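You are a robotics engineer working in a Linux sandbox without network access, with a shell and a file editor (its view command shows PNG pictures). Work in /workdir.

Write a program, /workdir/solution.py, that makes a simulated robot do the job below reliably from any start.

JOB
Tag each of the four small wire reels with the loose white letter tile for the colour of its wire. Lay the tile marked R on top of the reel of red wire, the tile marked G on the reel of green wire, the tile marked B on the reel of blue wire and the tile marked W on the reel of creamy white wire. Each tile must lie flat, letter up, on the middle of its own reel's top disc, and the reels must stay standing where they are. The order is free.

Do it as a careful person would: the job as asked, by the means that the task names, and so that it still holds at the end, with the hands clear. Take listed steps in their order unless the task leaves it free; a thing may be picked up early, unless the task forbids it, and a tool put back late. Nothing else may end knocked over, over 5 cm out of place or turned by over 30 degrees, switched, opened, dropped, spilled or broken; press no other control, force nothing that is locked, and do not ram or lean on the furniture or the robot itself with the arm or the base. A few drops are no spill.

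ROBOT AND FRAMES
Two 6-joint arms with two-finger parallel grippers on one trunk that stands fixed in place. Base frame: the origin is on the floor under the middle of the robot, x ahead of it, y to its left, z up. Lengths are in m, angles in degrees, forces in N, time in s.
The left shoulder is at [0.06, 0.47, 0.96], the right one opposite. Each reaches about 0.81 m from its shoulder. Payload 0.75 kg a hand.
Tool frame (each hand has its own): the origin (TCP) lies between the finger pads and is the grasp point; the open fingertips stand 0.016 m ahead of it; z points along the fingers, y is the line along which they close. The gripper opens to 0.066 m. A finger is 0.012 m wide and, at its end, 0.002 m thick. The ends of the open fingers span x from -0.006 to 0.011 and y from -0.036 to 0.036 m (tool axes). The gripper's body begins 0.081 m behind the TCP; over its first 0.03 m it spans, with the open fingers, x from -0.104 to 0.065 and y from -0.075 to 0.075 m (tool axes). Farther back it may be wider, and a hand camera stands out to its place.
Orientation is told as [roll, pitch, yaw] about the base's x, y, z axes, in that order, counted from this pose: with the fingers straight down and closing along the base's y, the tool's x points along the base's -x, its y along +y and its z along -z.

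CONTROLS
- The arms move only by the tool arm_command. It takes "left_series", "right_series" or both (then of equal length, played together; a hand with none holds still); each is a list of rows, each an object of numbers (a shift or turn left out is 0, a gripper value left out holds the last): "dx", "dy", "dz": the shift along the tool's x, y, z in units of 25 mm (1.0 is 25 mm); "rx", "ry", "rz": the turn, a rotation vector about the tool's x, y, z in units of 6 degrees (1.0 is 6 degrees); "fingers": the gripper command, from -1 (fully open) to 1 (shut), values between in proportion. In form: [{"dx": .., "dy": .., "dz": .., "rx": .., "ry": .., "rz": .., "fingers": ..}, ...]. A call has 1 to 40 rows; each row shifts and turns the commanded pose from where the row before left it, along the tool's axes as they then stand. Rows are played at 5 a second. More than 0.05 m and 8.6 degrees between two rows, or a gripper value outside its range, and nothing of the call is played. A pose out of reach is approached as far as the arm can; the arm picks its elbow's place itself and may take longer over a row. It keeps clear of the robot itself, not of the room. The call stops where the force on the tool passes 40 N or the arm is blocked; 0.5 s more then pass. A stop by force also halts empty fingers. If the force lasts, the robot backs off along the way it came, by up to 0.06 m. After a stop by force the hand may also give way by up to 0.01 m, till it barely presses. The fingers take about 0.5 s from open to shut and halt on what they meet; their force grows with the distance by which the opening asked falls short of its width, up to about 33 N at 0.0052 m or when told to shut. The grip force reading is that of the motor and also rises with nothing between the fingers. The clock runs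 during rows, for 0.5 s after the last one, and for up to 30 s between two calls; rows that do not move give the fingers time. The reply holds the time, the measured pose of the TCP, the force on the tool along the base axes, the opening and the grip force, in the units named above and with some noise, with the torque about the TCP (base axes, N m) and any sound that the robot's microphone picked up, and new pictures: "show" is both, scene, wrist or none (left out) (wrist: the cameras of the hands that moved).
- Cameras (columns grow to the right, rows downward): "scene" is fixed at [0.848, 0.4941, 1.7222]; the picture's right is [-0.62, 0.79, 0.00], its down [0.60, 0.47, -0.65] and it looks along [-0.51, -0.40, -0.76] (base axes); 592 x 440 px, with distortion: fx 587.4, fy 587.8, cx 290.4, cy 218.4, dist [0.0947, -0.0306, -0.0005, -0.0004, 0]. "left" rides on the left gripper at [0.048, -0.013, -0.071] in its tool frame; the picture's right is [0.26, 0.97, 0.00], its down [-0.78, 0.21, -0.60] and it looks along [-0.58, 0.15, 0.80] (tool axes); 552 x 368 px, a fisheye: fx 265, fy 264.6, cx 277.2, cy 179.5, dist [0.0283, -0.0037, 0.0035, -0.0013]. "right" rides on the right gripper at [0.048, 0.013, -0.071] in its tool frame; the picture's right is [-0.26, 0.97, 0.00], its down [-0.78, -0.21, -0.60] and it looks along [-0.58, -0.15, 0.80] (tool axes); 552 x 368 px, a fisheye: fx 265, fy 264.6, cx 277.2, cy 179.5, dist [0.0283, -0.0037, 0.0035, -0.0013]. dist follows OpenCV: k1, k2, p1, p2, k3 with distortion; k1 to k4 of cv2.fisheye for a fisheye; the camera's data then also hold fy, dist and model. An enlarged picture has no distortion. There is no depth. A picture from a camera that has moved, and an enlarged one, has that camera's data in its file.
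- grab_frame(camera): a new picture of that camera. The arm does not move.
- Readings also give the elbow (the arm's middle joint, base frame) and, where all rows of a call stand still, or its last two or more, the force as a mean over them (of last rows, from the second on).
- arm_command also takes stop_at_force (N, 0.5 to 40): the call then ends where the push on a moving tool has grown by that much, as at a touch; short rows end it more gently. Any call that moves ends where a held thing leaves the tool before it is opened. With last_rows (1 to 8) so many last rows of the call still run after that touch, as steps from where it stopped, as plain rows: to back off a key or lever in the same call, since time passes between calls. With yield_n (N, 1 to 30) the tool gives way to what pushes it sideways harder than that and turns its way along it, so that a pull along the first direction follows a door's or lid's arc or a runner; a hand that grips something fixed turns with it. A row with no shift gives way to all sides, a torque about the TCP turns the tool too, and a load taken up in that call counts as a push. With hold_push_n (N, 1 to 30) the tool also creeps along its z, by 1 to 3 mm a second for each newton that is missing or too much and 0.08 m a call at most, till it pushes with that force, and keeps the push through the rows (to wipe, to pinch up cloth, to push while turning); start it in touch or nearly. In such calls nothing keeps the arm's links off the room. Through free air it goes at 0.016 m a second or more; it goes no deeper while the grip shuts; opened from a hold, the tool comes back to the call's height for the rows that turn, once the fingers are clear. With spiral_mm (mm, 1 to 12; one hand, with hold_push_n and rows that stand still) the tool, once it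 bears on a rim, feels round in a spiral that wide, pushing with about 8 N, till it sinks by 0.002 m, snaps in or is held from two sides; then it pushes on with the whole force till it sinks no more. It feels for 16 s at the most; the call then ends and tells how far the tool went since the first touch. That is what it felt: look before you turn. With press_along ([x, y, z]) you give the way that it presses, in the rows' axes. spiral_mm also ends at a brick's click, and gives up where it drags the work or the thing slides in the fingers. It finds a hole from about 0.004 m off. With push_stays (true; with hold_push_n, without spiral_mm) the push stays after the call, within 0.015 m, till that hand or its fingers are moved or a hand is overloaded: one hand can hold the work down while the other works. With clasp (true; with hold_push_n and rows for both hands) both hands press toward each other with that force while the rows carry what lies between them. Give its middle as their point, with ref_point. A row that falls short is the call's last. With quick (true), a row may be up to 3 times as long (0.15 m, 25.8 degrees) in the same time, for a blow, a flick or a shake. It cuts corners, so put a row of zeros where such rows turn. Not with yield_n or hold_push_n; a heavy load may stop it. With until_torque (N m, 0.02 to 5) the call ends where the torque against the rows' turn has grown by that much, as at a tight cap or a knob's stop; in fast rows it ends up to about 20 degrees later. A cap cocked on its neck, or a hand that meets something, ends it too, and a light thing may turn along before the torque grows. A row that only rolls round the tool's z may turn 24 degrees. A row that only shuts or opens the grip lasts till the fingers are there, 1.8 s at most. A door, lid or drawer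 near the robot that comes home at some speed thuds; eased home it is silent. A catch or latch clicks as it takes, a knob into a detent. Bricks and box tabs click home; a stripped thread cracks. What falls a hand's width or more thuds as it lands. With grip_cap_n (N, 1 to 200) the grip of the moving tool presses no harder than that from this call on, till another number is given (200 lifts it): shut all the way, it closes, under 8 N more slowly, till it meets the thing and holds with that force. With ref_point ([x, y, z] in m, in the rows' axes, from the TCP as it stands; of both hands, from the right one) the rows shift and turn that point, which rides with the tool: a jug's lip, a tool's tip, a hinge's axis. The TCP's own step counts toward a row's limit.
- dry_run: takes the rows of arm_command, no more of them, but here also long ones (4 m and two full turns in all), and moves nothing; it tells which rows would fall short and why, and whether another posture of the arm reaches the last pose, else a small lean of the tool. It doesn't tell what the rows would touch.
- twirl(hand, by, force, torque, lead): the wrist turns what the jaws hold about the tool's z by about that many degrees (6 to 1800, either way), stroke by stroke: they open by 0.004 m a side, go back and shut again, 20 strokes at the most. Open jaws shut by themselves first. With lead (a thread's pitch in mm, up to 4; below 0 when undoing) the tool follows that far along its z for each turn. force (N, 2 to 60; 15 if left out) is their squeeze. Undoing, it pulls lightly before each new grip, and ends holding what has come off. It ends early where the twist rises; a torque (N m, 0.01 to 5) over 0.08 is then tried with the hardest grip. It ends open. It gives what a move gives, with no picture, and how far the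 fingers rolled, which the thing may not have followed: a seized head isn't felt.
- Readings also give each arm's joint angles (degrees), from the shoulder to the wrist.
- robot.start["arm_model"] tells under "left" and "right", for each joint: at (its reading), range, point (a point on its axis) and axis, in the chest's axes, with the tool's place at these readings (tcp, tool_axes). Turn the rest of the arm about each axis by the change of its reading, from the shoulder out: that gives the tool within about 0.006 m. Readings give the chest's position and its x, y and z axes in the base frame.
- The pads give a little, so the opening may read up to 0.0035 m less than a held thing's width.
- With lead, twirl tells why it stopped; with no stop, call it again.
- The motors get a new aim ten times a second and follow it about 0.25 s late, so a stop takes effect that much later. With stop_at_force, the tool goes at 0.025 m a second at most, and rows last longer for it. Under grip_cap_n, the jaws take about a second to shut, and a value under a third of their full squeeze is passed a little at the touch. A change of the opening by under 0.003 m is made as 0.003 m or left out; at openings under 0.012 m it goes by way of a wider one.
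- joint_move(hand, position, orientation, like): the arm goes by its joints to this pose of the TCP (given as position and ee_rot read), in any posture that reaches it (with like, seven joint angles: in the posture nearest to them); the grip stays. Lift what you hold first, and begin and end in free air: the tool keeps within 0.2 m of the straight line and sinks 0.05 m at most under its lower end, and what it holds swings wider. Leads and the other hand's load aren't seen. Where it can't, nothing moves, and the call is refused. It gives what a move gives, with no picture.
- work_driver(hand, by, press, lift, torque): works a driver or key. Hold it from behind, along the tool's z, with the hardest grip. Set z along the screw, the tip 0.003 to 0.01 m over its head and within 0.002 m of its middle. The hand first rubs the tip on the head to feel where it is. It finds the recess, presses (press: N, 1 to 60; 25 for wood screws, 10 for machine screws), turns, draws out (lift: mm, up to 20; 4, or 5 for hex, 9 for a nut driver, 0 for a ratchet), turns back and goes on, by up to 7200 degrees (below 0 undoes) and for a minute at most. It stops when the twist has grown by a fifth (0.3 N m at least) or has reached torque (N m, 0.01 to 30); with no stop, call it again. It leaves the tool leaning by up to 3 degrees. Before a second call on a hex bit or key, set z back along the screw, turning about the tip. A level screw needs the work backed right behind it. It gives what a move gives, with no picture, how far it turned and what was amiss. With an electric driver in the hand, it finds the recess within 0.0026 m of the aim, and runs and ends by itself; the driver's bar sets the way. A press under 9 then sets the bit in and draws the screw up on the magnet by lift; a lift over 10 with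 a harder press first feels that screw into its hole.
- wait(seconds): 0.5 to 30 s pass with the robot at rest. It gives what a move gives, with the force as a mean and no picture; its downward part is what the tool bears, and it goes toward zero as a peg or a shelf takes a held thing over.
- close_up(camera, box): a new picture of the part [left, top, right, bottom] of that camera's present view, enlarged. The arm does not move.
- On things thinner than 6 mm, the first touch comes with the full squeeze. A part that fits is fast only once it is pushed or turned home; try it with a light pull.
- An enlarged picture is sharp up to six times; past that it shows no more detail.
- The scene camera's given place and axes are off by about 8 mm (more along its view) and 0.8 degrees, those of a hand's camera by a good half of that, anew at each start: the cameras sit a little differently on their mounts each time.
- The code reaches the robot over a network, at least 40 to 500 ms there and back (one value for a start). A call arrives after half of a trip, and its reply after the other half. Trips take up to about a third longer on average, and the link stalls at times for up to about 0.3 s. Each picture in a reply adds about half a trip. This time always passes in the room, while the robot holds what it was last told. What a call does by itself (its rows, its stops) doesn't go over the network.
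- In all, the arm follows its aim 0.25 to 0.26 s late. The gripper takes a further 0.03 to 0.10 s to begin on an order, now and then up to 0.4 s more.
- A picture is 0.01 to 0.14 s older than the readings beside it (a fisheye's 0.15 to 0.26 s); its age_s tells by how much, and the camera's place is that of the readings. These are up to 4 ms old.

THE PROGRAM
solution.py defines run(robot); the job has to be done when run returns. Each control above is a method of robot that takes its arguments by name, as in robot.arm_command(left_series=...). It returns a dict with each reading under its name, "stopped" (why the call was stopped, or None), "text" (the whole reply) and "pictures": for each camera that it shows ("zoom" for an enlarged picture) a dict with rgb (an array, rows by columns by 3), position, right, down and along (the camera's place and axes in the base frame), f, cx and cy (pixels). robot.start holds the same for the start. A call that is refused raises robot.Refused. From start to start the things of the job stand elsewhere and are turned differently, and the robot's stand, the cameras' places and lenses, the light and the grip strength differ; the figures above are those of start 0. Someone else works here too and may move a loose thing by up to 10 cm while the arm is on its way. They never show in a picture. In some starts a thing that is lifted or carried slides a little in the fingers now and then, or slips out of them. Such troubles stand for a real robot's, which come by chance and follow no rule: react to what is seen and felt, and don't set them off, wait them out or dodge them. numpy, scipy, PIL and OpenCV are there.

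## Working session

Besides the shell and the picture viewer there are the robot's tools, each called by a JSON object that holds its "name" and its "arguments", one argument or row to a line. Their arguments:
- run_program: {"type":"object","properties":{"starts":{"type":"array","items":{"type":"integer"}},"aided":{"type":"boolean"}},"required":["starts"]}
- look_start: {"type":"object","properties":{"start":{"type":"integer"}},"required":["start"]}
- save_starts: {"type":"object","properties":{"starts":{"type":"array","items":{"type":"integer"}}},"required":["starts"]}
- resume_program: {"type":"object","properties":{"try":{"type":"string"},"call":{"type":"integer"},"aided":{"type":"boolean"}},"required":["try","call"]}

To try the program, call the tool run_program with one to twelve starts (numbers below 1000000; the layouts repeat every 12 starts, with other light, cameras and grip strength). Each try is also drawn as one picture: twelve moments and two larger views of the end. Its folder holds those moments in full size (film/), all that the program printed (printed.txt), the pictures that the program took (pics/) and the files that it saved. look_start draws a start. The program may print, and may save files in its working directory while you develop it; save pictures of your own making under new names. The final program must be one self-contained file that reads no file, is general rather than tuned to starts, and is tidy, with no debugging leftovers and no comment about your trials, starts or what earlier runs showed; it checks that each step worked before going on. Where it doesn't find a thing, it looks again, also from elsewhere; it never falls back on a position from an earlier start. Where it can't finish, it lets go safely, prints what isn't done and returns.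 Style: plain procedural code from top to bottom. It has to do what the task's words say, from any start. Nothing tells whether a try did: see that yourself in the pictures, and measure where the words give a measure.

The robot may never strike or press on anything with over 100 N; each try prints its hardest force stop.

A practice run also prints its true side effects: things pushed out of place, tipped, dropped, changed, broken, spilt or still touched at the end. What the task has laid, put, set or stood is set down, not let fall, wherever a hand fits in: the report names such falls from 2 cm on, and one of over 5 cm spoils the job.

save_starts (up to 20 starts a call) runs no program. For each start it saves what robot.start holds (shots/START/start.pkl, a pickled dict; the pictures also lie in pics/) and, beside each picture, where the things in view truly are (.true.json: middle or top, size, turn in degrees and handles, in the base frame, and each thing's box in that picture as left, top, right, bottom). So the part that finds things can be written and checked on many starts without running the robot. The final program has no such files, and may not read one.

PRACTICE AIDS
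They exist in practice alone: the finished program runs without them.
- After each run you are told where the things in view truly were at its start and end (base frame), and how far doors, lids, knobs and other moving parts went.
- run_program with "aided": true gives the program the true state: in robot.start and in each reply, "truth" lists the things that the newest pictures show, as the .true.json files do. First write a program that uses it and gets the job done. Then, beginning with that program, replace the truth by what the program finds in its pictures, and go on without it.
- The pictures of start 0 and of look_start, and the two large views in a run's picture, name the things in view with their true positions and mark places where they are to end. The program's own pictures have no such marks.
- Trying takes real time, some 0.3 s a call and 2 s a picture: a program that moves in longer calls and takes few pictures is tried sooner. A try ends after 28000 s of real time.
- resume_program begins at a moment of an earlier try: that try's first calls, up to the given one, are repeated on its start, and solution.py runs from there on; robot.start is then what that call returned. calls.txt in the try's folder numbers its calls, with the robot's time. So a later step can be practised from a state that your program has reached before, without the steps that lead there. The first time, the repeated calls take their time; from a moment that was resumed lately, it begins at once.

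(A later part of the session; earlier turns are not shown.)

```bash
cd /workdir; cat runs/016_start130/log.txt | head -300; cat runs/016_start130/printed.txt | tail -20
```

```text
#11 mount left [-4.3, 0.1, -5.7, 0.0, 0.0, -0.2]
#11 look left rW:0.99/53 tW:1.00/35 [2.6, 2.8, 0.0, 1.8, -1.6, -0.0] [0.4, -0.1, 0.1, -2.2, -0.3, 1.4]
#11 look left rW:0.95/50 tW:1.00/36 [2.7, 2.6, -1.8, 1.8, -1.7, 0.1] [0.3, 0.0, 0.2, -2.2, -0.5, 1.3]
#11 look left rB:0.99/53 rW:1.00/35 tW:1.00/36 tB:1.00/21 [1.5, -0.1, -0.3, 0.4, -1.8, -1.5] [0.5, -0.3, 0.4, -1.6, -0.8, -0.3]
#11 look left rW:0.98/54 rB:0.97/52 rG:1.00/11 tB:1.00/35 tG:1.00/33 tW:1.00/18 [-0.3, -0.4, -1.4, 0.7, -2.1, -1.8] [0.7, -0.4, 0.7, -2.0, -1.0, -0.4]
#20 mount right [-6.0, -3.1, 9.0, 0.1, 0.0, 0.0]
#20 look right rG:0.99/53 rB:0.98/13 tG:1.00/36 tR:1.00/31 tB:1.00/29 [-0.4, 1.1, 0.3, 0.9, 2.7, -5.0] [-1.2, 0.2, -0.3, 2.8, 0.4, 2.7]
#20 look right rG:0.98/53 rR:0.97/23 rB:1.00/11 tR:1.00/35 tG:1.00/26 tB:1.00/18 tNone:1.00/9 [0.3, 1.6, -0.9, 1.8, 2.5, -4.8] [-1.3, 0.3, -0.2, 3.0, -0.0, 2.3]
#20 look right rR:0.81/38 rG:0.98/22 tR:1.00/36 [-0.7, 4.4, -1.8, 1.4, 2.0, -5.7] [-1.1, 0.5, -0.4, 2.7, -0.2, 3.1]
#20 look right rR:0.85/40 rG:0.97/30 tR:1.00/18 tG:1.00/21 tB:1.00/36 rB:1.00/10 [0.7, 3.8, 0.9, 2.0, 1.7, -5.4] [-1.3, 0.4, -0.6, 2.9, 0.3, 2.5]
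#20 MAP tW(0.439,0.225,158) tB(0.379,0.067,0) tG(0.379,0.012,0) tR(0.373,-0.123,-180) rW(0.376,0.315) rB(0.413,0.122) rG(0.395,-0.059) rR(0.435,-0.218) edge 0.338 box -0.278
#22 look left rB:0.75/16 tB:1.00/35 tG:1.00/17 rW:0.98/23 rG:1.00/13 [-1.3, -6.2, -0.8, 0.5, -1.7, -2.4] [0.7, 0.2, 0.2, -2.2, -0.9, -0.1]
#22 plan B left 2.361 (2.361 0.4484 18 0.044 None)
#25 track tB:1.00/35/96 tG:1.00/32/92 rB:0.88/24/74 rG:0.98/22/55 [-0.0, 0.8, 0.1, -0.4, -0.1, -0.0]
#25 down 0.052 [0.7, 0.8, 53.5, -0.4, -0.2, 0.2] [-0.4, -1.4, 6.1]
#27 track tB:1.00/35/96 tG:1.00/17/63 rB:0.79/21/71 rG:0.97/14/37 [0.0, 0.2, -0.3, -0.0, -0.1, 0.1]
#27 down 0.035 [0.3, 1.2, 34.1, -0.1, -0.0, -0.1] [-6.8, 11.8, 4.9]
#29 track tB:1.00/35/96 tG:1.00/17/52 rB:0.72/16/61 rG:1.00/3/19 [0.2, -0.2, 0.6, -0.2, -0.0, -0.1]
#29 down 0.02 [0.4, 0.8, 19.7, -0.2, 0.0, 0.1] [-8.7, 13.9, 5.5]
#31 track tB:1.00/35/96 tG:1.00/17/43 rB:0.63/5/49 rG:1.00/1/14 [0.2, 0.1, -0.2, 0.1, -0.0, 0.0]
#31 down 0.01 [0.7, -0.7, 10.5, -0.1, 0.0, 0.1] [-6.6, 12.1, 6.1]
#33 track tB:1.00/35/96 tG:1.00/17/38 rB:0.63/5/49 rG:1.00/0/10 [-0.0, -0.2, 0.0, 0.1, 0.1, 0.0]
#33 down 0.004 [0.1, -0.3, 4.0, 0.2, 0.2, -0.0] [-3.4, 5.7, 5.8]
#35 track tB:1.00/35/96 tG:1.00/15/34 rB:0.65/5/48 rG:1.00/0/7 [-0.2, -0.1, 0.1, -0.1, 0.1, 0.0]
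#35 down -0.0025 [1.0, -1.3, -0.7, -0.0, -0.5, -0.1] [0.4, -0.4, 7.1]
#36 shut 0.0316
#36 shut 0.0316
#36 shut 0.0316
#43 held 1 0 0 [0.2, -0.2, 1.3, 0.1, -0.2, -0.6] 0.5448
#43 look left rG:0.98/24 rB:0.94/13 tG:1.00/34 rW:0.96/16 [-1.6, -5.4, -0.0, 0.6, -1.5, -2.3] [0.7, 0.0, 0.3, -1.9, -0.9, -0.2]
#47 held 1 0 0 [-0.2, -0.0, 0.2, 0.1, 0.1, -0.0] 0.1685
#47 track rB:1.00/34/72 tW:1.00/18/64 tG:1.00/18/46 [-0.4, 0.7, 0.2, -0.4, -0.3, -0.1]
#49 held 1 0 0 [0.0, 0.0, -0.0, -0.0, 0.0, -0.0] 0.1163
#49 track rB:0.99/33/71 tW:1.00/18/63 tG:1.00/18/48 [-0.2, -0.0, 0.5, -0.0, -0.0, -0.1]
#49 set [0.7, 1.8, 6.5, 0.0, -0.2, -0.2] [-0.0127, -0.0003, 0.0044]
#50 set down [-0.0, -0.1, 2.8, 0.1, -0.1, -0.4] [-9.5, 14.0, 3.5]
#50 placed True 0.0316
#55 look left rW:0.98/54 rB:0.88/42 rG:0.99/24 tB^:1.00/35 tG:1.00/18 tW:1.00/18 [-1.2, -4.1, 0.2, 0.6, -1.5, -2.4] [0.6, -0.1, 0.5, -1.8, -1.1, -0.5]
#55 MAP tR(0.373,-0.123,-180) tG(0.379,0.012,0) tB(0.414,0.122,-1^) tW(0.438,0.225,158) rR(0.435,-0.218) rG(0.395,-0.060) rW(0.376,0.315) rB(0.412,0.122) edge 0.338 box -0.278
#58 look right rG:0.85/22 tR:1.00/25 tG:1.00/35 tW:1.00/17 rR:0.96/9 rB:1.00/11 [1.4, -2.3, -3.9, 1.6, 2.2, -5.5] [-1.1, 0.4, -0.6, 2.6, 0.4, 2.9]
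#58 plan G right 3.611 (3.611 0.111 18 0.044 None)
#61 track tG:1.00/35/96 tB:1.00/9/28 rB:1.00/22/56 rG:1.00/27/71 [-0.4, 0.1, 0.8, 0.6, 0.2, 0.1]
#61 down 0.052 [-0.3, -0.3, 51.4, 0.9, 0.2, -0.0] [2.1, 5.2, 5.2]
#63 track tG:1.00/35/96 tB:0.00/0/0 rB:1.00/13/31 rG:0.94/24/67 [0.0, 0.4, -0.3, -0.3, -0.2, 0.0]
#63 down 0.035 [1.1, -0.7, 37.0, -0.2, -0.0, -0.3] [-6.9, -14.8, 5.0]
#65 track tG:1.00/35/96 tB:0.00/0/0 rB:1.00/9/27 rG:0.97/11/36 [0.4, -0.1, -0.0, -0.1, -0.2, -0.0]
#65 down 0.02 [0.3, 1.0, 20.2, -0.1, -0.4, 0.3] [-0.2, 0.0, 4.6]
#67 track tG:0.27/5/96 tB:0.00/0/0 rB:1.00/3/18 rG:0.85/10/40 [3.6, 0.7, 0.5, -0.3, 0.3, -0.3]
#67 down 0.01 [-0.8, 0.3, 10.1, 0.0, -0.2, 0.4] [1.4, 3.0, 4.5]
#67 placed False 0.0441
#73 look right rG:0.86/22 rB:1.00/13 tR:1.00/35 tW:1.00/18 rR:0.97/11 [1.9, -2.1, -2.1, 1.7, 3.2, -5.3] [-1.4, 0.2, -0.6, 3.6, 0.5, 2.1]
#76 look left rG:0.98/25 rB:0.81/16 tR:1.00/18 tG:1.00/18 tNone^:1.00/17 rW:0.97/29 [1.6, -1.4, -0.6, 0.1, -1.2, -1.7] [0.2, -0.2, 0.4, -1.2, -0.9, -1.1]
#76 MAP tB(0.414,0.122,-1^) tG(0.468,0.020,1) tR(0.373,-0.124,-179) tW(0.438,0.224,158) rR(0.435,-0.218) rW(0.376,0.315) rB(0.412,0.122) rG(0.395,-0.059) edge 0.338 box -0.278
#78 look left rW:1.00/23 rB:1.00/18 tW:1.00/35 [-2.2, -4.0, -1.3, 1.2, -1.7, -2.7] [0.5, -0.0, 0.5, -2.3, -1.2, -0.4]
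#78 plan W left 6.278 (6.739 -0 20 0 [-33.3, -13.8, 0.0, 0.0, 0.0, 0.0])
#82 track tW:1.00/30/88 tB:1.00/18/43 rB:0.75/7/40 rW:0.98/18/52 [-0.4, 0.4, 0.4, -0.7, 0.5, 0.1]
#82 down 0.052 [-0.2, 1.1, 52.3, -0.3, 0.6, 0.5] [-10.8, 9.9, 4.4]
#84 track tW:1.00/33/92 tB:0.92/17/39 rB:0.73/6/44 rW:0.98/16/50 [-0.0, -0.5, -0.3, 0.3, -0.2, -0.0]
#84 down 0.035 [0.1, 0.1, 35.6, 0.5, -0.0, -0.1] [-1.1, 2.4, 5.6]
#86 track tW:1.00/25/78 tB:1.00/14/33 rB:0.74/6/46 rW:0.96/12/47 [0.0, -0.1, -0.1, 0.1, -0.1, 0.1]
#86 down 0.02 [0.7, -2.0, 19.7, 0.0, -0.4, -0.1] [0.1, -1.7, 5.3]
#88 track tW:1.00/17/64 tB:1.00/11/25 rB:0.79/6/43 rW:0.96/11/46 [0.2, -0.1, -0.2, 0.2, 0.1, 0.0]
#88 down 0.01 [0.2, 0.3, 11.1, 0.0, 0.1, 0.0] [2.1, -2.2, 5.0]
#90 track tW:1.00/17/55 tB:1.00/6/16 rB:0.76/4/41 rW:0.96/11/45 [0.1, 0.2, 0.1, 0.0, 0.1, 0.0]
#90 down 0.004 [-1.5, 1.3, 2.1, 0.2, 0.5, -0.0] [-2.6, 1.4, 6.8]
#92 track tW:1.00/17/55 tB:1.00/5/13 rB:0.76/4/38 rW:0.95/7/39 [-0.7, 0.5, -0.1, -0.1, 0.1, 0.3]
#92 down -0.0025 [1.2, 0.6, -0.4, -0.3, -0.3, 0.4] [-5.4, 4.6, 8.7]
#96 slid [1.3, 0.3, -0.6, -0.0, 0.1, -0.1] [11.1, -7.9, -5.9]
#104 look left rW:0.98/51 rB:1.00/32 tW:1.00/35 tNone^:1.00/17 [-2.4, -5.6, -0.3, 0.6, -1.1, -2.6] [0.5, -0.1, 0.5, -1.6, -1.1, -0.7]
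#104 MAP tB(0.414,0.122,-1^) tG(0.468,0.020,1) tR(0.373,-0.124,-179) tW(0.406,0.211,157) rR(0.435,-0.218) rG(0.395,-0.059) rW(0.376,0.315) rB(0.413,0.122) edge 0.338 box -0.278
#106 look left rW:0.99/53 tW:1.00/35 [-2.1, -2.6, -1.7, 1.2, -2.0, -2.5] [0.6, -0.1, 0.7, -2.3, -1.5, -0.2]
#106 plan W left 0.8584 (0.8574 -22.75 12 0.044 None)
#109 track tW:1.00/35/96 tB:0.00/0/0 rB:1.00/11/29 rW:1.00/23/57 [-0.2, 0.3, -0.1, -0.1, -0.3, -0.1]
#109 down 0.052 [0.1, 1.0, 52.8, -0.1, -0.1, -0.1] [-7.4, 3.7, 5.0]
#111 track tW:1.00/35/96 tB:0.00/0/0 rB:1.00/4/21 rW:1.00/23/58 [0.2, 0.3, 0.1, -0.0, -0.1, -0.0]
#111 down 0.035 [0.8, 2.2, 33.0, 0.3, 0.1, 0.4] [-10.6, 9.0, 5.2]
#113 track tW:1.00/35/96 tB:0.00/0/0 rB:1.00/1/15 rW:0.98/18/53 [0.4, -0.0, 0.1, -0.1, 0.1, 0.0]
#113 down 0.02 [0.8, -0.8, 21.0, -0.1, 0.1, -0.0] [-5.0, 3.1, 7.0]
#115 track tW:1.00/35/96 tB:0.00/0/0 rB:0.00/0/0 rW:0.98/14/49 [-0.1, -0.2, -0.2, 0.1, -0.1, 0.0]
#115 down 0.01 [0.8, -1.4, 10.6, -0.4, -0.1, -0.2] [1.4, -1.5, 6.7]
#117 track tW:1.00/35/96 tB:0.00/0/0 rB:0.00/0/0 rW:0.98/14/48 [0.5, 0.3, 0.0, 0.1, 0.0, -0.0]
#117 down 0.004 [0.3, 0.3, 4.2, 0.2, -0.1, -0.2] [2.5, -0.5, 6.8]
#119 track tW:1.00/35/96 tB:0.00/0/0 rB:0.00/0/0 rW:0.97/10/40 [-0.3, 0.1, 0.3, -0.4, 0.1, 0.0]
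#119 down -0.0025 [-0.7, 0.8, -0.7, -0.2, 0.1, 0.5] [-7.7, 6.7, 13.3]
#120 shut 0.0316
#120 shut 0.0316
#120 shut 0.0316
#125 held 1 0 0 [0.6, -0.4, 1.9, 0.8, -1.1, -0.3] 1.489
#125 look left rW:1.00/26 rB:1.00/11 [-2.1, -2.0, -0.3, 0.9, -1.6, -2.4] [0.4, -0.3, 0.7, -1.8, -1.2, -0.7]
#131 held 1 0 0 [-0.1, 0.0, -0.0, 0.0, -0.0, -0.0] 0.1341
#131 track rW:0.97/30/69 [0.2, -0.7, -0.7, -0.0, -0.0, -0.1]
#133 held 1 0 0 [0.0, 0.0, 0.0, 0.0, 0.0, 0.0] 0.2814
#133 track rW:0.97/30/68 [0.1, -0.1, -0.1, 0.1, 0.1, -0.0]
#133 set [0.5, 0.3, 6.9, -0.1, -0.2, -0.1] [-0.0062, -0.0001, 0.0008]
#134 set down [-0.9, 1.1, 2.5, 0.0, 0.2, 0.5] [-0.5, 0.2, 7.4]
#134 placed True 0.0316
#139 look left rW:0.93/48 tW^:1.00/35 rB:1.00/12 [-2.2, -1.9, -1.7, 1.0, -1.7, -2.4] [0.6, -0.3, 0.9, -1.7, -1.5, -0.7]
#139 MAP tB(0.414,0.122,-1^) tG(0.468,0.020,1) tR(0.373,-0.124,-179) tW(0.375,0.316,173^) rR(0.435,-0.218) rG(0.395,-0.059) rB(0.413,0.122) rW(0.376,0.315) edge 0.338 box -0.278
#142 look right rG:0.88/14 tR:1.00/35 [2.5, -5.3, -4.3, 2.5, 1.4, -5.6] [-1.5, 0.1, 0.2, 2.3, -0.9, 2.7]
#142 plan R right 7.574 (7.758 0.6957 24 0.044 None)
#145 track tR:1.00/35/96 rR:0.93/8/28 rG:1.00/33/72 [-0.5, 0.7, 0.7, 0.1, 0.2, -0.1]
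#145 down 0.052 [1.5, 0.9, 53.4, 0.2, -0.1, -0.1] [-1.6, -0.7, 4.8]
#147 track tR:1.00/35/96 rR:0.95/4/22 rG:1.00/17/48 [0.6, 0.2, 0.3, 0.0, -0.2, -0.1]
#147 down 0.035 [0.8, -0.6, 34.9, 0.0, -0.2, 0.0] [1.5, 2.3, 4.8]
#149 track tR:1.00/35/96 rR:0.67/0/15 rG:0.95/14/37 [0.1, -0.1, 0.1, 0.0, -0.0, 0.1]
#149 down 0.02 [-0.2, -0.1, 20.4, -0.3, 0.1, 0.2] [-5.0, -8.9, 5.4]
#151 track tR:1.00/35/96 rR:0.00/0/0 rG:0.81/12/37 [0.4, 0.3, 0.3, -0.0, 0.1, -0.1]
#151 down 0.01 [1.2, 1.2, 11.0, 0.2, -0.2, -0.1] [-4.0, -7.3, 5.0]
#153 track tR:1.00/35/96 rR:0.00/0/3 rG:0.84/11/37 [0.0, -0.3, 0.1, -0.0, 0.0, 0.0]
#153 down 0.004 [0.7, 1.0, 4.3, 0.2, -0.0, -0.0] [-1.4, -3.7, 4.3]
#155 track tR:1.00/35/96 rR:0.00/0/4 rG:0.72/5/29 [0.1, 0.4, 0.1, -0.2, -0.0, -0.1]
#155 down -0.0025 [0.2, 0.0, -0.1, -0.3, -0.1, -0.0] [-3.5, -6.1, 10.4]
#156 shut 0.0312
#156 shut 0.0312
#156 shut 0.0312
#161 held 1 0 0 [1.0, -0.0, 0.5, -0.0, -0.0, -0.2] 0.3336
#161 look right rG:1.00/32 rR:0.97/10 [2.2, -6.6, -3.5, 2.8, 1.5, -5.8] [-1.5, -0.1, 0.1, 2.6, -0.6, 2.8]
#167 held 1 0 0 [-0.1, -0.0, 0.1, 0.1, 0.1, 0.0] 0.4861
#167 track rR:0.96/35/76 [1.5, 2.1, -0.3, -0.2, 0.2, 0.3]
#169 held 1 0 0 [0.0, -0.0, -0.0, -0.0, 0.0, 0.0] 0.3588
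#169 track rR:0.96/36/76 [0.2, 0.1, -0.1, -0.1, 0.1, 0.0]
#169 set [0.7, -0.5, 6.6, 0.0, 0.3, 0.0] [-0.0127, -0.0, 0.0074]
#170 set down [-0.3, -0.2, 0.8, -0.2, -0.2, -0.0] [2.9, 2.1, 5.3]
#170 placed True 0.0312
#175 look right rR:0.78/37 rG:0.96/18 tR^:1.00/35 [2.2, -4.7, -5.0, 3.3, 1.7, -5.7] [-1.6, 0.3, -0.1, 2.9, -0.9, 2.5]
#175 MAP tB(0.414,0.122,-1^) tG(0.468,0.020,1) tW(0.375,0.316,173^) tR(0.435,-0.218,180^) rB(0.413,0.122) rW(0.376,0.315) rG(0.395,-0.059) rR(0.434,-0.218) edge 0.338 box -0.278
#178 look left rB:0.86/45 rG:0.94/19 tB^:1.00/33 tG:1.00/17 [-0.6, -4.6, -0.1, 1.1, -1.5, -1.6] [0.4, -0.1, 0.4, -1.5, -0.7, -0.5]
#178 plan G left 7.762 (8.559 1.069 18 0.044 None)
#181 track tG:1.00/17/68 tB:1.00/18/69 rG:1.00/1/15 rB:0.88/29/85 [0.4, 0.5, -0.9, 0.4, 0.1, 0.1]
#181 down 0.052 [0.9, 2.1, 49.7, 0.8, 0.1, 0.4] [0.3, 0.1, 6.1]
#183 track tG:1.00/17/71 tB:1.00/18/60 rG:1.00/2/17 rB:0.86/24/76 [-0.3, 0.3, 0.2, 0.1, 0.1, 0.1]
#183 down 0.035 [1.1, 0.2, 36.1, 0.2, -0.1, -0.1] [2.8, -4.7, 4.6]
#185 track tG:1.00/17/76 tB:1.00/0/21 rG:0.96/2/23 rB:0.96/14/50 [0.0, 0.0, 0.3, -0.1, 0.1, -0.1]
#185 down 0.02 [0.3, 0.5, 19.6, -0.2, -0.1, -0.1] [0.7, -0.1, 5.5]
#187 track tG:1.00/17/78 tB:1.00/0/9 rG:0.94/1/18 rB:0.95/11/39 [-0.0, 0.2, -0.2, 0.0, -0.1, -0.1]
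#187 down 0.01 [-0.6, 0.9, 8.5, 0.2, 0.1, 0.0] [-13.4, 19.6, 7.3]
#189 track tG:1.00/35/96 tB:1.00/0/4 rG:0.94/2/18 rB:0.97/10/34 [0.0, -0.1, 0.2, -0.4, -0.8, -0.0]
#189 down 0.004 [-0.3, -0.1, 4.4, -0.2, -0.6, -0.0] [-14.0, 19.4, 6.8]
#191 track tG:1.00/35/96 tB:0.00/0/2 rG:0.94/1/18 rB:0.97/9/32 [-0.1, -0.1, 0.2, -0.0, -0.0, 0.0]
#191 down -0.0025 [-0.9, -1.8, -0.6, -0.5, -0.3, 0.0] [-17.6, 21.0, 7.6]
#192 shut 0.0312
#192 shut 0.0312
#192 shut 0.0312
#198 held 0 -30 -0.02 [0.0, 0.0, 0.0, 0.0, 0.0, 0.0] 0.1501
#198 look left rB:0.90/39 tB^:1.00/23 [-0.2, -3.8, -0.7, 1.4, -1.5, -1.4] [0.4, 0.0, 0.4, -1.7, -0.6, -0.4]
#203 held 0 -30 -0.02 [0.0, 0.0, 0.0, 0.0, 0.0, 0.0] 0.2139
#203 track rG:0.04/0/74 [4.2, -0.2, 2.8, -0.2, -0.5, 0.2]
#204 held 0 -30 -0.02 [0.0, 0.0, 0.0, 0.0, 0.0, 0.0] 0.2865
#204 look left  [-0.8, -3.8, -1.0, 1.2, -1.7, -1.4] [0.4, 0.0, 0.4, -1.7, -0.6, -0.4]
#204 placed False 0.0312
#221 look left rB:0.89/46 tB^:1.00/33 tG:1.00/17 [-0.1, -4.4, -0.9, 1.3, -1.6, -1.4] [0.4, 0.1, 0.3, -1.8, -0.6, -0.3]
#224 look right rG:0.98/51 rB:1.00/28 tNone^:1.00/18 [0.1, -1.8, 1.9, 1.5, 2.5, -4.7] [-1.4, -0.3, -0.0, 3.0, 0.4, 2.2]
#224 MAP tW(0.375,0.316,173^) tR(0.435,-0.218,180^) tB(0.414,0.121,-0^) tG(0.470,0.021,1) rW(0.376,0.315) rG(0.365,-0.101) rR(0.434,-0.218) rB(0.413,0.122) edge 0.338 box -0.278
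#227 look left rB:0.96/44 tB^:1.00/19 tG:1.00/17 [-0.1, -6.3, -0.3, 1.3, -1.3, -1.4] [0.4, 0.2, 0.0, -1.6, -0.4, -0.3]
#227 plan G left 6.971 (6.968 0.908 24 0.044 None)
#230 track tG:1.00/17/72 tB:1.00/18/72 rB:0.84/23/83 [-0.4, 0.8, -0.2, 0.3, 0.0, -0.0]
#230 down 0.052 [0.7, 2.8, 49.6, 0.4, -0.1, -0.0] [0.6, -0.4, 6.1]
#232 track tG:1.00/17/76 tB:1.00/0/42 rB:0.98/20/64 [-0.1, 0.5, -0.1, -0.0, -0.0, 0.1]
#232 down 0.035 [-0.8, 0.5, 34.7, 0.3, -0.1, 0.2] [-10.1, 16.6, 5.8]
#234 track tG:0.98/33/96 tB:1.00/0/19 rB:0.96/13/47 [-0.1, 0.1, 0.3, 0.0, -0.5, -0.0]
#234 down 0.02 [-0.4, -2.6, 21.6, -0.4, -0.7, -0.4] [-6.9, 9.8, 5.4]
#236 track tG:0.98/33/96 tB:1.00/0/6 rB:0.97/12/37 [0.2, 0.1, 0.3, -0.3, 0.0, -0.0]
#236 down 0.01 [-0.2, 2.0, 8.9, -0.2, 0.2, 0.2] [-13.1, 16.4, 6.5]
#238 track tG:1.00/35/96 tB:0.00/0/3 rB:0.97/10/32 [-0.1, 0.2, -0.2, -0.1, 0.0, 0.1]
#238 down 0.004 [1.3, 1.0, 3.5, 0.0, 0.0, 0.0] [-12.7, 19.0, 6.1]
#240 track tG:1.00/35/96 tB:0.00/0/1 rB:1.00/9/29 [-0.1, -0.1, 0.1, -0.1, 0.1, 0.1]
#240 down -0.0025 [0.2, -0.2, -0.5, 0.1, 0.0, 0.0] [-10.6, 14.8, 8.2]
#241 shut 0.0312
#241 shut 0.0312
#241 shut 0.0312
#246 held 0 -30 -0.02 [0.0, 0.0, 0.0, 0.0, 0.0, 0.0] 0.1082
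#246 look left rB:0.84/23 tB^:1.00/18 [-0.5, -5.1, 0.0, 1.4, -1.6, -1.2] [0.4, 0.1, 0.2, -1.8, -0.4, -0.1]
#254 held 0.7317 -30 -0.02 [-17.5, 9.7, -6.7, 19.9, 34.4, -3.6] 39.66
#254 track rG:0.05/0/85 [-0.7, 1.4, -1.1, 0.3, 0.2, 0.1]
#255 SOUND , -0.5049, 1.2579] left joints allow a turn about the tool's z of: [220.0, -120.0] chest position: [0.0002, -0.0001, 0.9599] chest axes: [[1.0, 0.0, 0.0], [0.0, 1.0, 0.0], [0.0, 0.0, 1.0]] heard: thud
#257 held 0 -30 -0.02 [0.0, 0.0, 0.0, 0.0, 0.0, 0.0] 39.11
#257 look left  [-1.0, -4.9, -0.4, 1.1, -1.9, -1.0] [0.4, 0.1, 0.2, -1.8, -0.4, -0.1]
#257 placed False 0.0312
#277 look left rB:0.94/45 tB^:1.00/26 tG:1.00/17 [-0.1, -5.8, -0.8, 1.3, -1.5, -1.5] [0.4, 0.2, 0.1, -1.8, -0.5, -0.3]
#280 look right rB:1.00/13 tR^:1.00/18 rR:0.62/10 [1.1, -0.2, 0.7, 1.4, 2.8, -5.3] [-1.5, 0.1, -0.5, 3.3, 0.6, 2.0]
#282 look right rB:1.00/37 tR^:1.00/27 tB^:1.00/18 rR:0.71/23 [0.7, -0.8, 0.6, 1.8, 2.8, -5.0] [-1.6, -0.0, -0.2, 3.3, 0.3, 1.9]
#284 look right rB:1.00/22 tG:1.00/17 tNone^:1.00/17 [5.0, -1.8, -3.5, 2.2, 3.3, -4.0] [-2.0, 0.3, -0.0, 3.6, -0.5, 0.9]
#286 look right tNone:1.00/12 rR:0.75/21 [1.9, -3.2, -2.3, 2.2, 2.4, -5.7] [-1.5, 0.1, -0.4, 3.5, 0.2, 2.0]
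#288 look right rB:0.96/19 rR:0.87/15 [0.2, -3.4, -1.5, 2.2, 2.3, -5.3] [-1.2, -0.1, -0.1, 3.1, 0.2, 2.4]
#290 look right rB:0.87/38 rR:0.73/34 tB^:1.00/23 tR^:1.00/23 tNone:1.00/18 [0.8, 0.7, -0.4, 2.1, 2.5, -4.7] [-1.4, 0.3, -0.5, 3.2, 0.4, 2.2]
#292 look right rB:0.90/47 rR:0.87/31 tB^:1.00/36 tR^:1.00/18 tG:1.00/17 [0.4, 0.5, 0.7, 1.8, 2.7, -4.5] [-1.3, 0.2, -0.6, 3.1, 0.5, 2.3]
#294 look right rR:0.81/37 tR^:1.00/35 rB:0.98/26 [1.2, -0.5, -1.0, 2.3, 2.5, -5.0] [-1.8, 0.1, -0.2, 3.4, 0.0, 1.5]
#296 look right rR:0.71/36 tR^:0.99/34 tNone:1.00/18 [1.7, -3.3, -2.6, 2.4, 1.8, -5.9] [-1.5, 0.1, -0.3, 3.3, -0.1, 2.0]
#298 look right tR^:1.00/35 tG:1.00/18 rR:0.85/40 [0.5, 1.8, -1.6, 2.2, 2.0, -5.1] [-1.3, 0.4, -0.5, 3.1, 0.2, 2.4]
#301 look left rB:0.83/26 tB^:1.00/22 tG:1.00/18 tNone^:1.00/18 rW:0.91/38 [2.9, -2.5, -3.0, 0.5, -1.6, -1.3] [0.1, 0.0, 0.4, -1.3, -1.0, -1.1]
#303 look left rB:1.00/26 tG:1.00/17 rW:0.96/17 [1.4, -5.5, -0.7, 0.8, -1.2, -1.6] [0.2, 0.2, -0.1, -1.2, -0.6, -0.9]
#305 look left rB:0.93/38 rR:0.93/34 tB^:1.00/23 tG:1.00/17 tNone^:1.00/18 tW^:1.00/36 rW:0.92/52 [0.5, -0.9, -0.9, 0.4, -1.8, -1.5] [0.2, -0.4, 0.7, -1.3, -1.1, -1.3]
#308 look right rR:0.82/38 tR^:1.00/36 tNone:1.00/16 [1.4, 3.0, -2.1, 2.1, 1.8, -5.4] [-1.5, 0.6, -0.7, 3.0, 0.1, 2.2]
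#310 look right tR^:1.00/36 tG:1.00/18 rR:0.82/38 [1.0, 3.6, -2.5, 2.3, 1.5, -5.4] [-1.2, 0.6, -0.6, 3.0, -0.0, 2.6]
#313 look left rW:0.95/34 rB:0.86/41 tB^:1.00/35 tG:1.00/9 tW^:1.00/18 [1.2, -2.6, -1.3, 0.5, -1.7, -1.6] [0.2, -0.1, 0.2, -1.3, -0.9, -1.1]
#315 look left rB:0.87/40 rW:0.96/36 tB^:1.00/35 tW^:1.00/9 [-0.8, -5.1, -0.3, 0.5, -1.6, -2.2] [0.4, -0.1, 0.3, -1.5, -1.1, -0.9]
#317 look left rW:0.92/53 rB:0.88/42 tB^:1.00/35 tW^:1.00/36 tNone:1.00/17 [-0.0, -1.3, -2.0, 0.7, -2.0, -1.6] [0.4, -0.3, 0.6, -1.6, -1.1, -1.0]
#319 look left rB:0.87/39 rW:0.96/28 tB^:1.00/36 tNone^:1.00/18 [0.1, -2.0, -1.6, 0.6, -1.8, -1.8] [0.4, -0.2, 0.3, -1.4, -0.9, -1.0]
#321 look left rW:0.95/40 rB:0.86/37 tW^:1.00/18 tB^:1.00/30 [-1.7, -5.7, -0.1, 0.7, -1.5, -2.4] [0.5, -0.1, 0.2, -1.5, -0.9, -0.9]
#323 look left rW:0.94/52 rB:0.83/36 tB^:1.00/35 tW^:1.00/36 tNone:1.00/17 [-0.6, -1.4, -2.4, 1.0, -1.9, -1.7] [0.4, -0.1, 0.4, -1.6, -1.0, -0.8]
#325 look left rW:0.92/38 tW^:1.00/35 [0.0, -0.4, -2.1, 0.6, -1.7, -1.8] [0.3, -0.3, 0.5, -1.3, -1.1, -1.2]
#327 look left rW:0.98/39 rB:1.00/22 tW^:1.00/18 tNone^:1.00/9 [-2.3, -4.7, 0.1, 0.6, -1.5, -2.6] [0.5, -0.3, 0.4, -1.4, -1.0, -1.0]
#329 look left rB:0.96/37 tW^:1.00/35 tB^:1.00/18 tNone:1.00/16 rW:0.90/46 [-0.7, 0.4, -1.6, 0.8, -1.6, -1.9] [0.2, -0.4, 0.6, -1.3, -1.0, -1.3]
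#331 look left rW:0.90/47 rB:1.00/13 tW^:1.00/35 [-1.1, 0.1, -2.2, 0.8, -1.7, -2.2] [0.4, -0.4, 0.6, -1.4, -1.1, -1.4]
#333 look left rW:0.94/48 rB:1.00/20 tW^:1.00/35 [-2.2, -4.0, -0.6, 0.6, -1.3, -2.7] [0.4, -0.3, 0.5, -1.2, -1.1, -1.3]
#335 look left rB:0.96/42 tW^:1.00/35 tB^:1.00/18 tNone:1.00/17 rW:0.88/41 [-1.0, 1.8, -2.2, 0.7, -1.3, -2.1] [-0.0, -0.3, 0.6, -1.0, -1.0, -1.7]
#337 look left rW:0.90/37 rB:1.00/9 tW^:1.00/30 [-1.3, -0.4, -1.4, 1.6, -1.3, -2.0] [0.6, -0.2, 0.3, -1.6, -0.6, -0.8]
#339 look left rW:0.99/37 tW^:1.00/17 [-2.6, -3.7, -0.8, 1.1, -1.3, -2.6] [0.5, -0.3, 0.5, -1.7, -1.0, -0.9]
#341 look left rB:0.99/34 rW:0.83/39 tW^:1.00/36 tB^:1.00/9 [-1.8, 1.4, -2.0, 1.3, -1.2, -2.0] [0.2, -0.3, 0.5, -1.3, -0.8, -1.3]
#343 look left rW:0.96/32 tW^:1.00/18 [-3.4, 1.6, 0.4, 2.1, -1.1, -2.1] [0.5, -0.7, 0.4, -2.0, -0.4, -0.8]
#345 look left rW:0.97/27 tW^:1.00/18 [-3.5, -0.7, -0.9, 1.1, -0.8, -2.6] [0.2, -0.3, 0.5, -1.3, -0.6, -1.4]
#347 look left rW:0.92/27 tW^:1.00/20 [-3.1, 2.5, -0.3, 1.7, -0.9, -2.2] [0.4, -0.4, 0.4, -1.9, -0.5, -0.9]
#347 MAP tG(0.470,0.020,1) tR(0.435,-0.218,180^) tB(0.414,0.121,-0^) tW(0.375,0.317,173^) rG?(0.365,-0.101) rR(0.434,-0.218) rB(0.413,0.121) rW(0.376,0.315) edge 0.338 box -0.278
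#349 look left rW:0.92/48 tW^:1.00/35 [-1.1, -0.1, -1.9, 0.8, -1.6, -2.5] [0.5, -0.3, 0.4, -1.6, -0.9, -1.1]
#351 look left rW:0.92/47 rB:0.87/41 tB^:1.00/35 tW^:1.00/29 [-0.2, -2.3, -1.5, 0.7, -1.7, -1.9] [0.5, -0.0, 0.1, -1.6, -0.7, -0.8]
#354 look right rB:1.00/11 tR^:1.00/22 rR:0.59/13 [1.1, -0.2, 0.5, 1.3, 2.7, -5.3] [-1.5, 0.2, -0.6, 3.2, 0.7, 2.0]
#356 look right rB:1.00/37 tR^:1.00/25 tB^:1.00/18 rR:0.70/20 [0.9, -1.2, 0.4, 1.9, 2.7, -5.0] [-1.7, -0.0, -0.3, 3.3, 0.4, 1.8]
#358 look right rB:1.00/24 tG:1.00/17 tNone^:1.00/17 [3.9, -0.9, -1.8, 1.7, 3.1, -4.1] [-1.8, 0.4, -0.5, 3.4, 0.3, 1.2]
#360 look right rR:0.74/19 [1.8, -3.6, -1.2, 2.4, 2.7, -5.5] [-1.6, -0.1, -0.3, 3.9, 0.2, 1.4]
#362 look right rB:0.96/16 rR:0.88/14 [0.2, -4.0, -1.4, 2.2, 2.3, -5.4] [-1.2, -0.2, -0.1, 3.1, 0.2, 2.3]
#364 look right rB:0.87/38 rR:0.71/32 tB^:1.00/22 tR^:1.00/23 tNone:1.00/18 [0.8, 1.0, -0.4, 2.1, 2.6, -4.9] [-1.4, 0.3, -0.7, 3.3, 0.5, 2.3]
#366 look right rB:0.90/48 rR:0.87/30 tB^:1.00/36 tNone^:1.00/18 tNone:1.00/17 [0.5, 0.6, 1.0, 1.8, 2.6, -4.4] [-1.3, 0.2, -0.7, 3.1, 0.6, 2.4]
#368 look right rR:0.82/38 tR^:1.00/35 rB:0.97/27 [1.3, -0.6, -1.1, 2.3, 2.5, -5.1] [-1.8, 0.1, -0.2, 3.3, 0.1, 1.7]
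#370 look right tR^:0.99/34 tG:1.00/18 rR:0.69/36 [2.0, -3.8, -2.4, 2.5, 1.8, -5.8] [-1.5, 0.0, -0.2, 3.4, -0.1, 1.9]
#372 look right tR^:1.00/35 tG:1.00/18 rR:0.85/40 [0.8, 1.5, -1.7, 2.2, 2.0, -5.2] [-1.3, 0.3, -0.5, 3.0, 0.2, 2.5]
#375 look left rB:0.82/28 tB^:1.00/24 tG:1.00/18 tW^:1.00/18 rW:0.90/38 [2.1, -2.2, -2.1, 0.4, -1.7, -1.3] [0.2, 0.1, -0.0, -1.5, -0.6, -0.9]
#377 look left rB:1.00/24 tG:1.00/17 rW:0.96/16 [1.4, -5.2, -0.7, 0.7, -1.2, -1.5] [0.2, 0.3, -0.5, -1.2, -0.2, -0.9]
#380 look right rR:0.83/39 tR^:1.00/35 tG:1.00/18 [0.8, 1.5, -1.4, 2.3, 1.7, -5.4] [-1.3, 0.3, -0.4, 3.1, 0.1, 2.3]
#382 look right rR:0.84/40 tR^:1.00/35 tG:1.00/18 [1.0, 1.5, -2.0, 2.3, 1.7, -5.4] [-1.3, 0.3, -0.4, 3.1, -0.0, 2.4]
#385 look left rB:0.93/38 rR:0.95/23 tG:1.00/17 tB^:1.00/23 tW^:1.00/36 tNone^:1.00/18 rW:0.92/52 [0.8, -1.3, -1.2, 0.4, -1.7, -1.4] [0.2, -0.1, 0.1, -1.4, -0.6, -1.1]
#388 look right rR:0.82/38 tR^:1.00/36 tNone:1.00/15 [1.5, 2.6, -1.9, 2.2, 1.9, -5.3] [-1.5, 0.5, -0.6, 3.1, 0.0, 2.1]
#391 look left rB:0.96/40 rW:0.91/52 rR:1.00/9 tB^:1.00/21 tG:1.00/17 tW^:1.00/36 [0.5, -1.7, -2.0, 0.8, -1.8, -1.3] [0.3, 0.0, 0.0, -1.6, -0.6, -0.8]
#394 look right tR^:1.00/36 tG:1.00/18 rR:0.80/37 [1.3, 3.2, -2.4, 2.4, 1.5, -5.2] [-1.3, 0.5, -0.5, 3.0, -0.1, 2.5]
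#397 look left rW:0.96/34 rB:0.86/41 tB^:1.00/35 tG:1.00/10 tW^:1.00/18 [0.7, -2.2, -1.3, 0.4, -1.8, -1.7] [0.3, -0.1, 0.0, -1.5, -0.7, -1.0]
#399 look left rB:0.87/40 rW:0.95/35 tB^:1.00/35 tW^:1.00/10 [-0.9, -5.0, -0.3, 0.5, -1.6, -2.2] [0.4, 0.0, -0.0, -1.5, -0.7, -0.8]
#401 look left rW:0.92/52 rB:0.87/41 tB^:1.00/35 tW^:1.00/36 tNone:1.00/11 [0.1, -1.3, -1.9, 0.7, -1.9, -1.6] [0.4, -0.1, 0.2, -1.6, -0.7, -1.0]
#403 look left rW:0.92/52 rB:0.87/42 tB^:1.00/35 tW^:1.00/36 [-0.1, -2.1, -1.8, 0.8, -1.8, -1.8] [0.4, 0.0, -0.0, -1.6, -0.6, -0.8]
#405 look left rB:0.85/35 rW:0.95/26 tB^:1.00/36 tNone^:1.00/18 [0.5, -1.7, -1.8, 0.6, -1.7, -1.9] [0.4, -0.0, 0.0, -1.5, -0.6, -1.0]
#407 look left rW:0.96/40 rB:0.86/36 tB^:1.00/28 tW^:1.00/18 [-1.6, -5.2, -0.2, 0.7, -1.4, -2.3] [0.5, 0.0, -0.1, -1.5, -0.4, -0.8]
#409 look left rW:0.93/51 rB:0.85/37 tB^:1.00/35 tW^:1.00/36 tNone:1.00/18 [-0.5, -1.0, -2.2, 0.9, -1.9, -1.8] [0.5, -0.1, 0.2, -1.7, -0.7, -0.8]
#411 look left rW:0.91/37 tW^:1.00/35 [-0.2, -0.7, -2.1, 0.7, -1.8, -1.9] [0.4, -0.1, 0.2, -1.5, -0.8, -0.9]
#413 look left rW:0.97/39 rB:1.00/22 tW^:1.00/18 tNone^:1.00/9 [-2.2, -4.5, 0.1, 0.5, -1.5, -2.5] [0.5, -0.3, 0.2, -1.5, -0.7, -0.9]
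#415 look left rB:0.93/35 tW^:1.00/35 tB^:1.00/18 tNone:1.00/17 rW:0.94/48 [-1.2, 0.2, -1.4, 0.8, -1.7, -1.9] [0.4, -0.3, 0.4, -1.5, -0.8, -1.0]
#417 look left rW:0.89/46 rB:1.00/13 tW^:1.00/35 [-0.7, 0.2, -1.7, 0.9, -1.6, -2.1] [0.4, -0.2, 0.2, -1.5, -0.7, -1.1]
#419 look left rW:0.93/47 rB:1.00/17 tW^:1.00/35 [-2.4, -3.8, -0.8, 0.5, -1.4, -2.7] [0.5, -0.2, 0.3, -1.4, -0.9, -1.1]
#421 look left rB:0.99/43 tW^:1.00/35 tB^:1.00/18 tNone:1.00/16 rW:0.89/41 [-1.0, 2.2, -2.1, 0.7, -1.4, -2.1] [0.1, -0.3, 0.4, -1.2, -0.8, -1.5]
#423 look left rW:0.93/48 tW^:1.00/35 [-1.4, 0.2, -1.9, 0.8, -1.7, -2.4] [0.4, -0.3, 0.4, -1.6, -0.9, -1.2]
#425 look left rW:0.91/36 tW^:1.00/30 [-1.4, 0.7, -1.4, 1.6, -1.4, -2.4] [0.7, -0.2, 0.2, -2.0, -0.5, -0.8]
#427 look left rW:0.98/39 tNone^:1.00/17 [-2.6, -3.1, -0.9, 1.2, -1.4, -2.8] [0.6, -0.2, 0.3, -2.0, -0.8, -0.7]
#429 look left rB:0.99/34 rW:0.82/39 tW^:1.00/36 [-1.7, 0.0, -1.7, 1.9, -1.1, -2.1] [0.7, 0.0, 0.0, -2.0, -0.3, -0.5]
#431 look left rW:0.96/32 tW^:1.00/18 [-3.7, 2.2, 0.5, 2.0, -1.1, -2.1] [0.5, -0.6, 0.2, -2.0, -0.2, -0.6]
#433 look left rW:0.96/26 tW^:1.00/18 [-3.7, -0.4, -0.5, 1.1, -0.9, -2.6] [0.3, -0.4, 0.3, -1.6, -0.4, -1.0]
#435 look left tW^:1.00/22 rW:0.92/29 [-2.7, 2.9, -0.7, 1.6, -0.7, -2.1] [0.4, -0.2, 0.1, -1.9, -0.1, -0.8]
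#435 MAP tG(0.469,0.020,0) tR(0.435,-0.218,180^) tB(0.414,0.121,-0^) tW(0.375,0.317,173^) rG?(0.365,-0.101) rR(0.435,-0.217) rB(0.413,0.122) rW(0.375,0.315) edge 0.338 box -0.278
Not on their reels: tiles G
```

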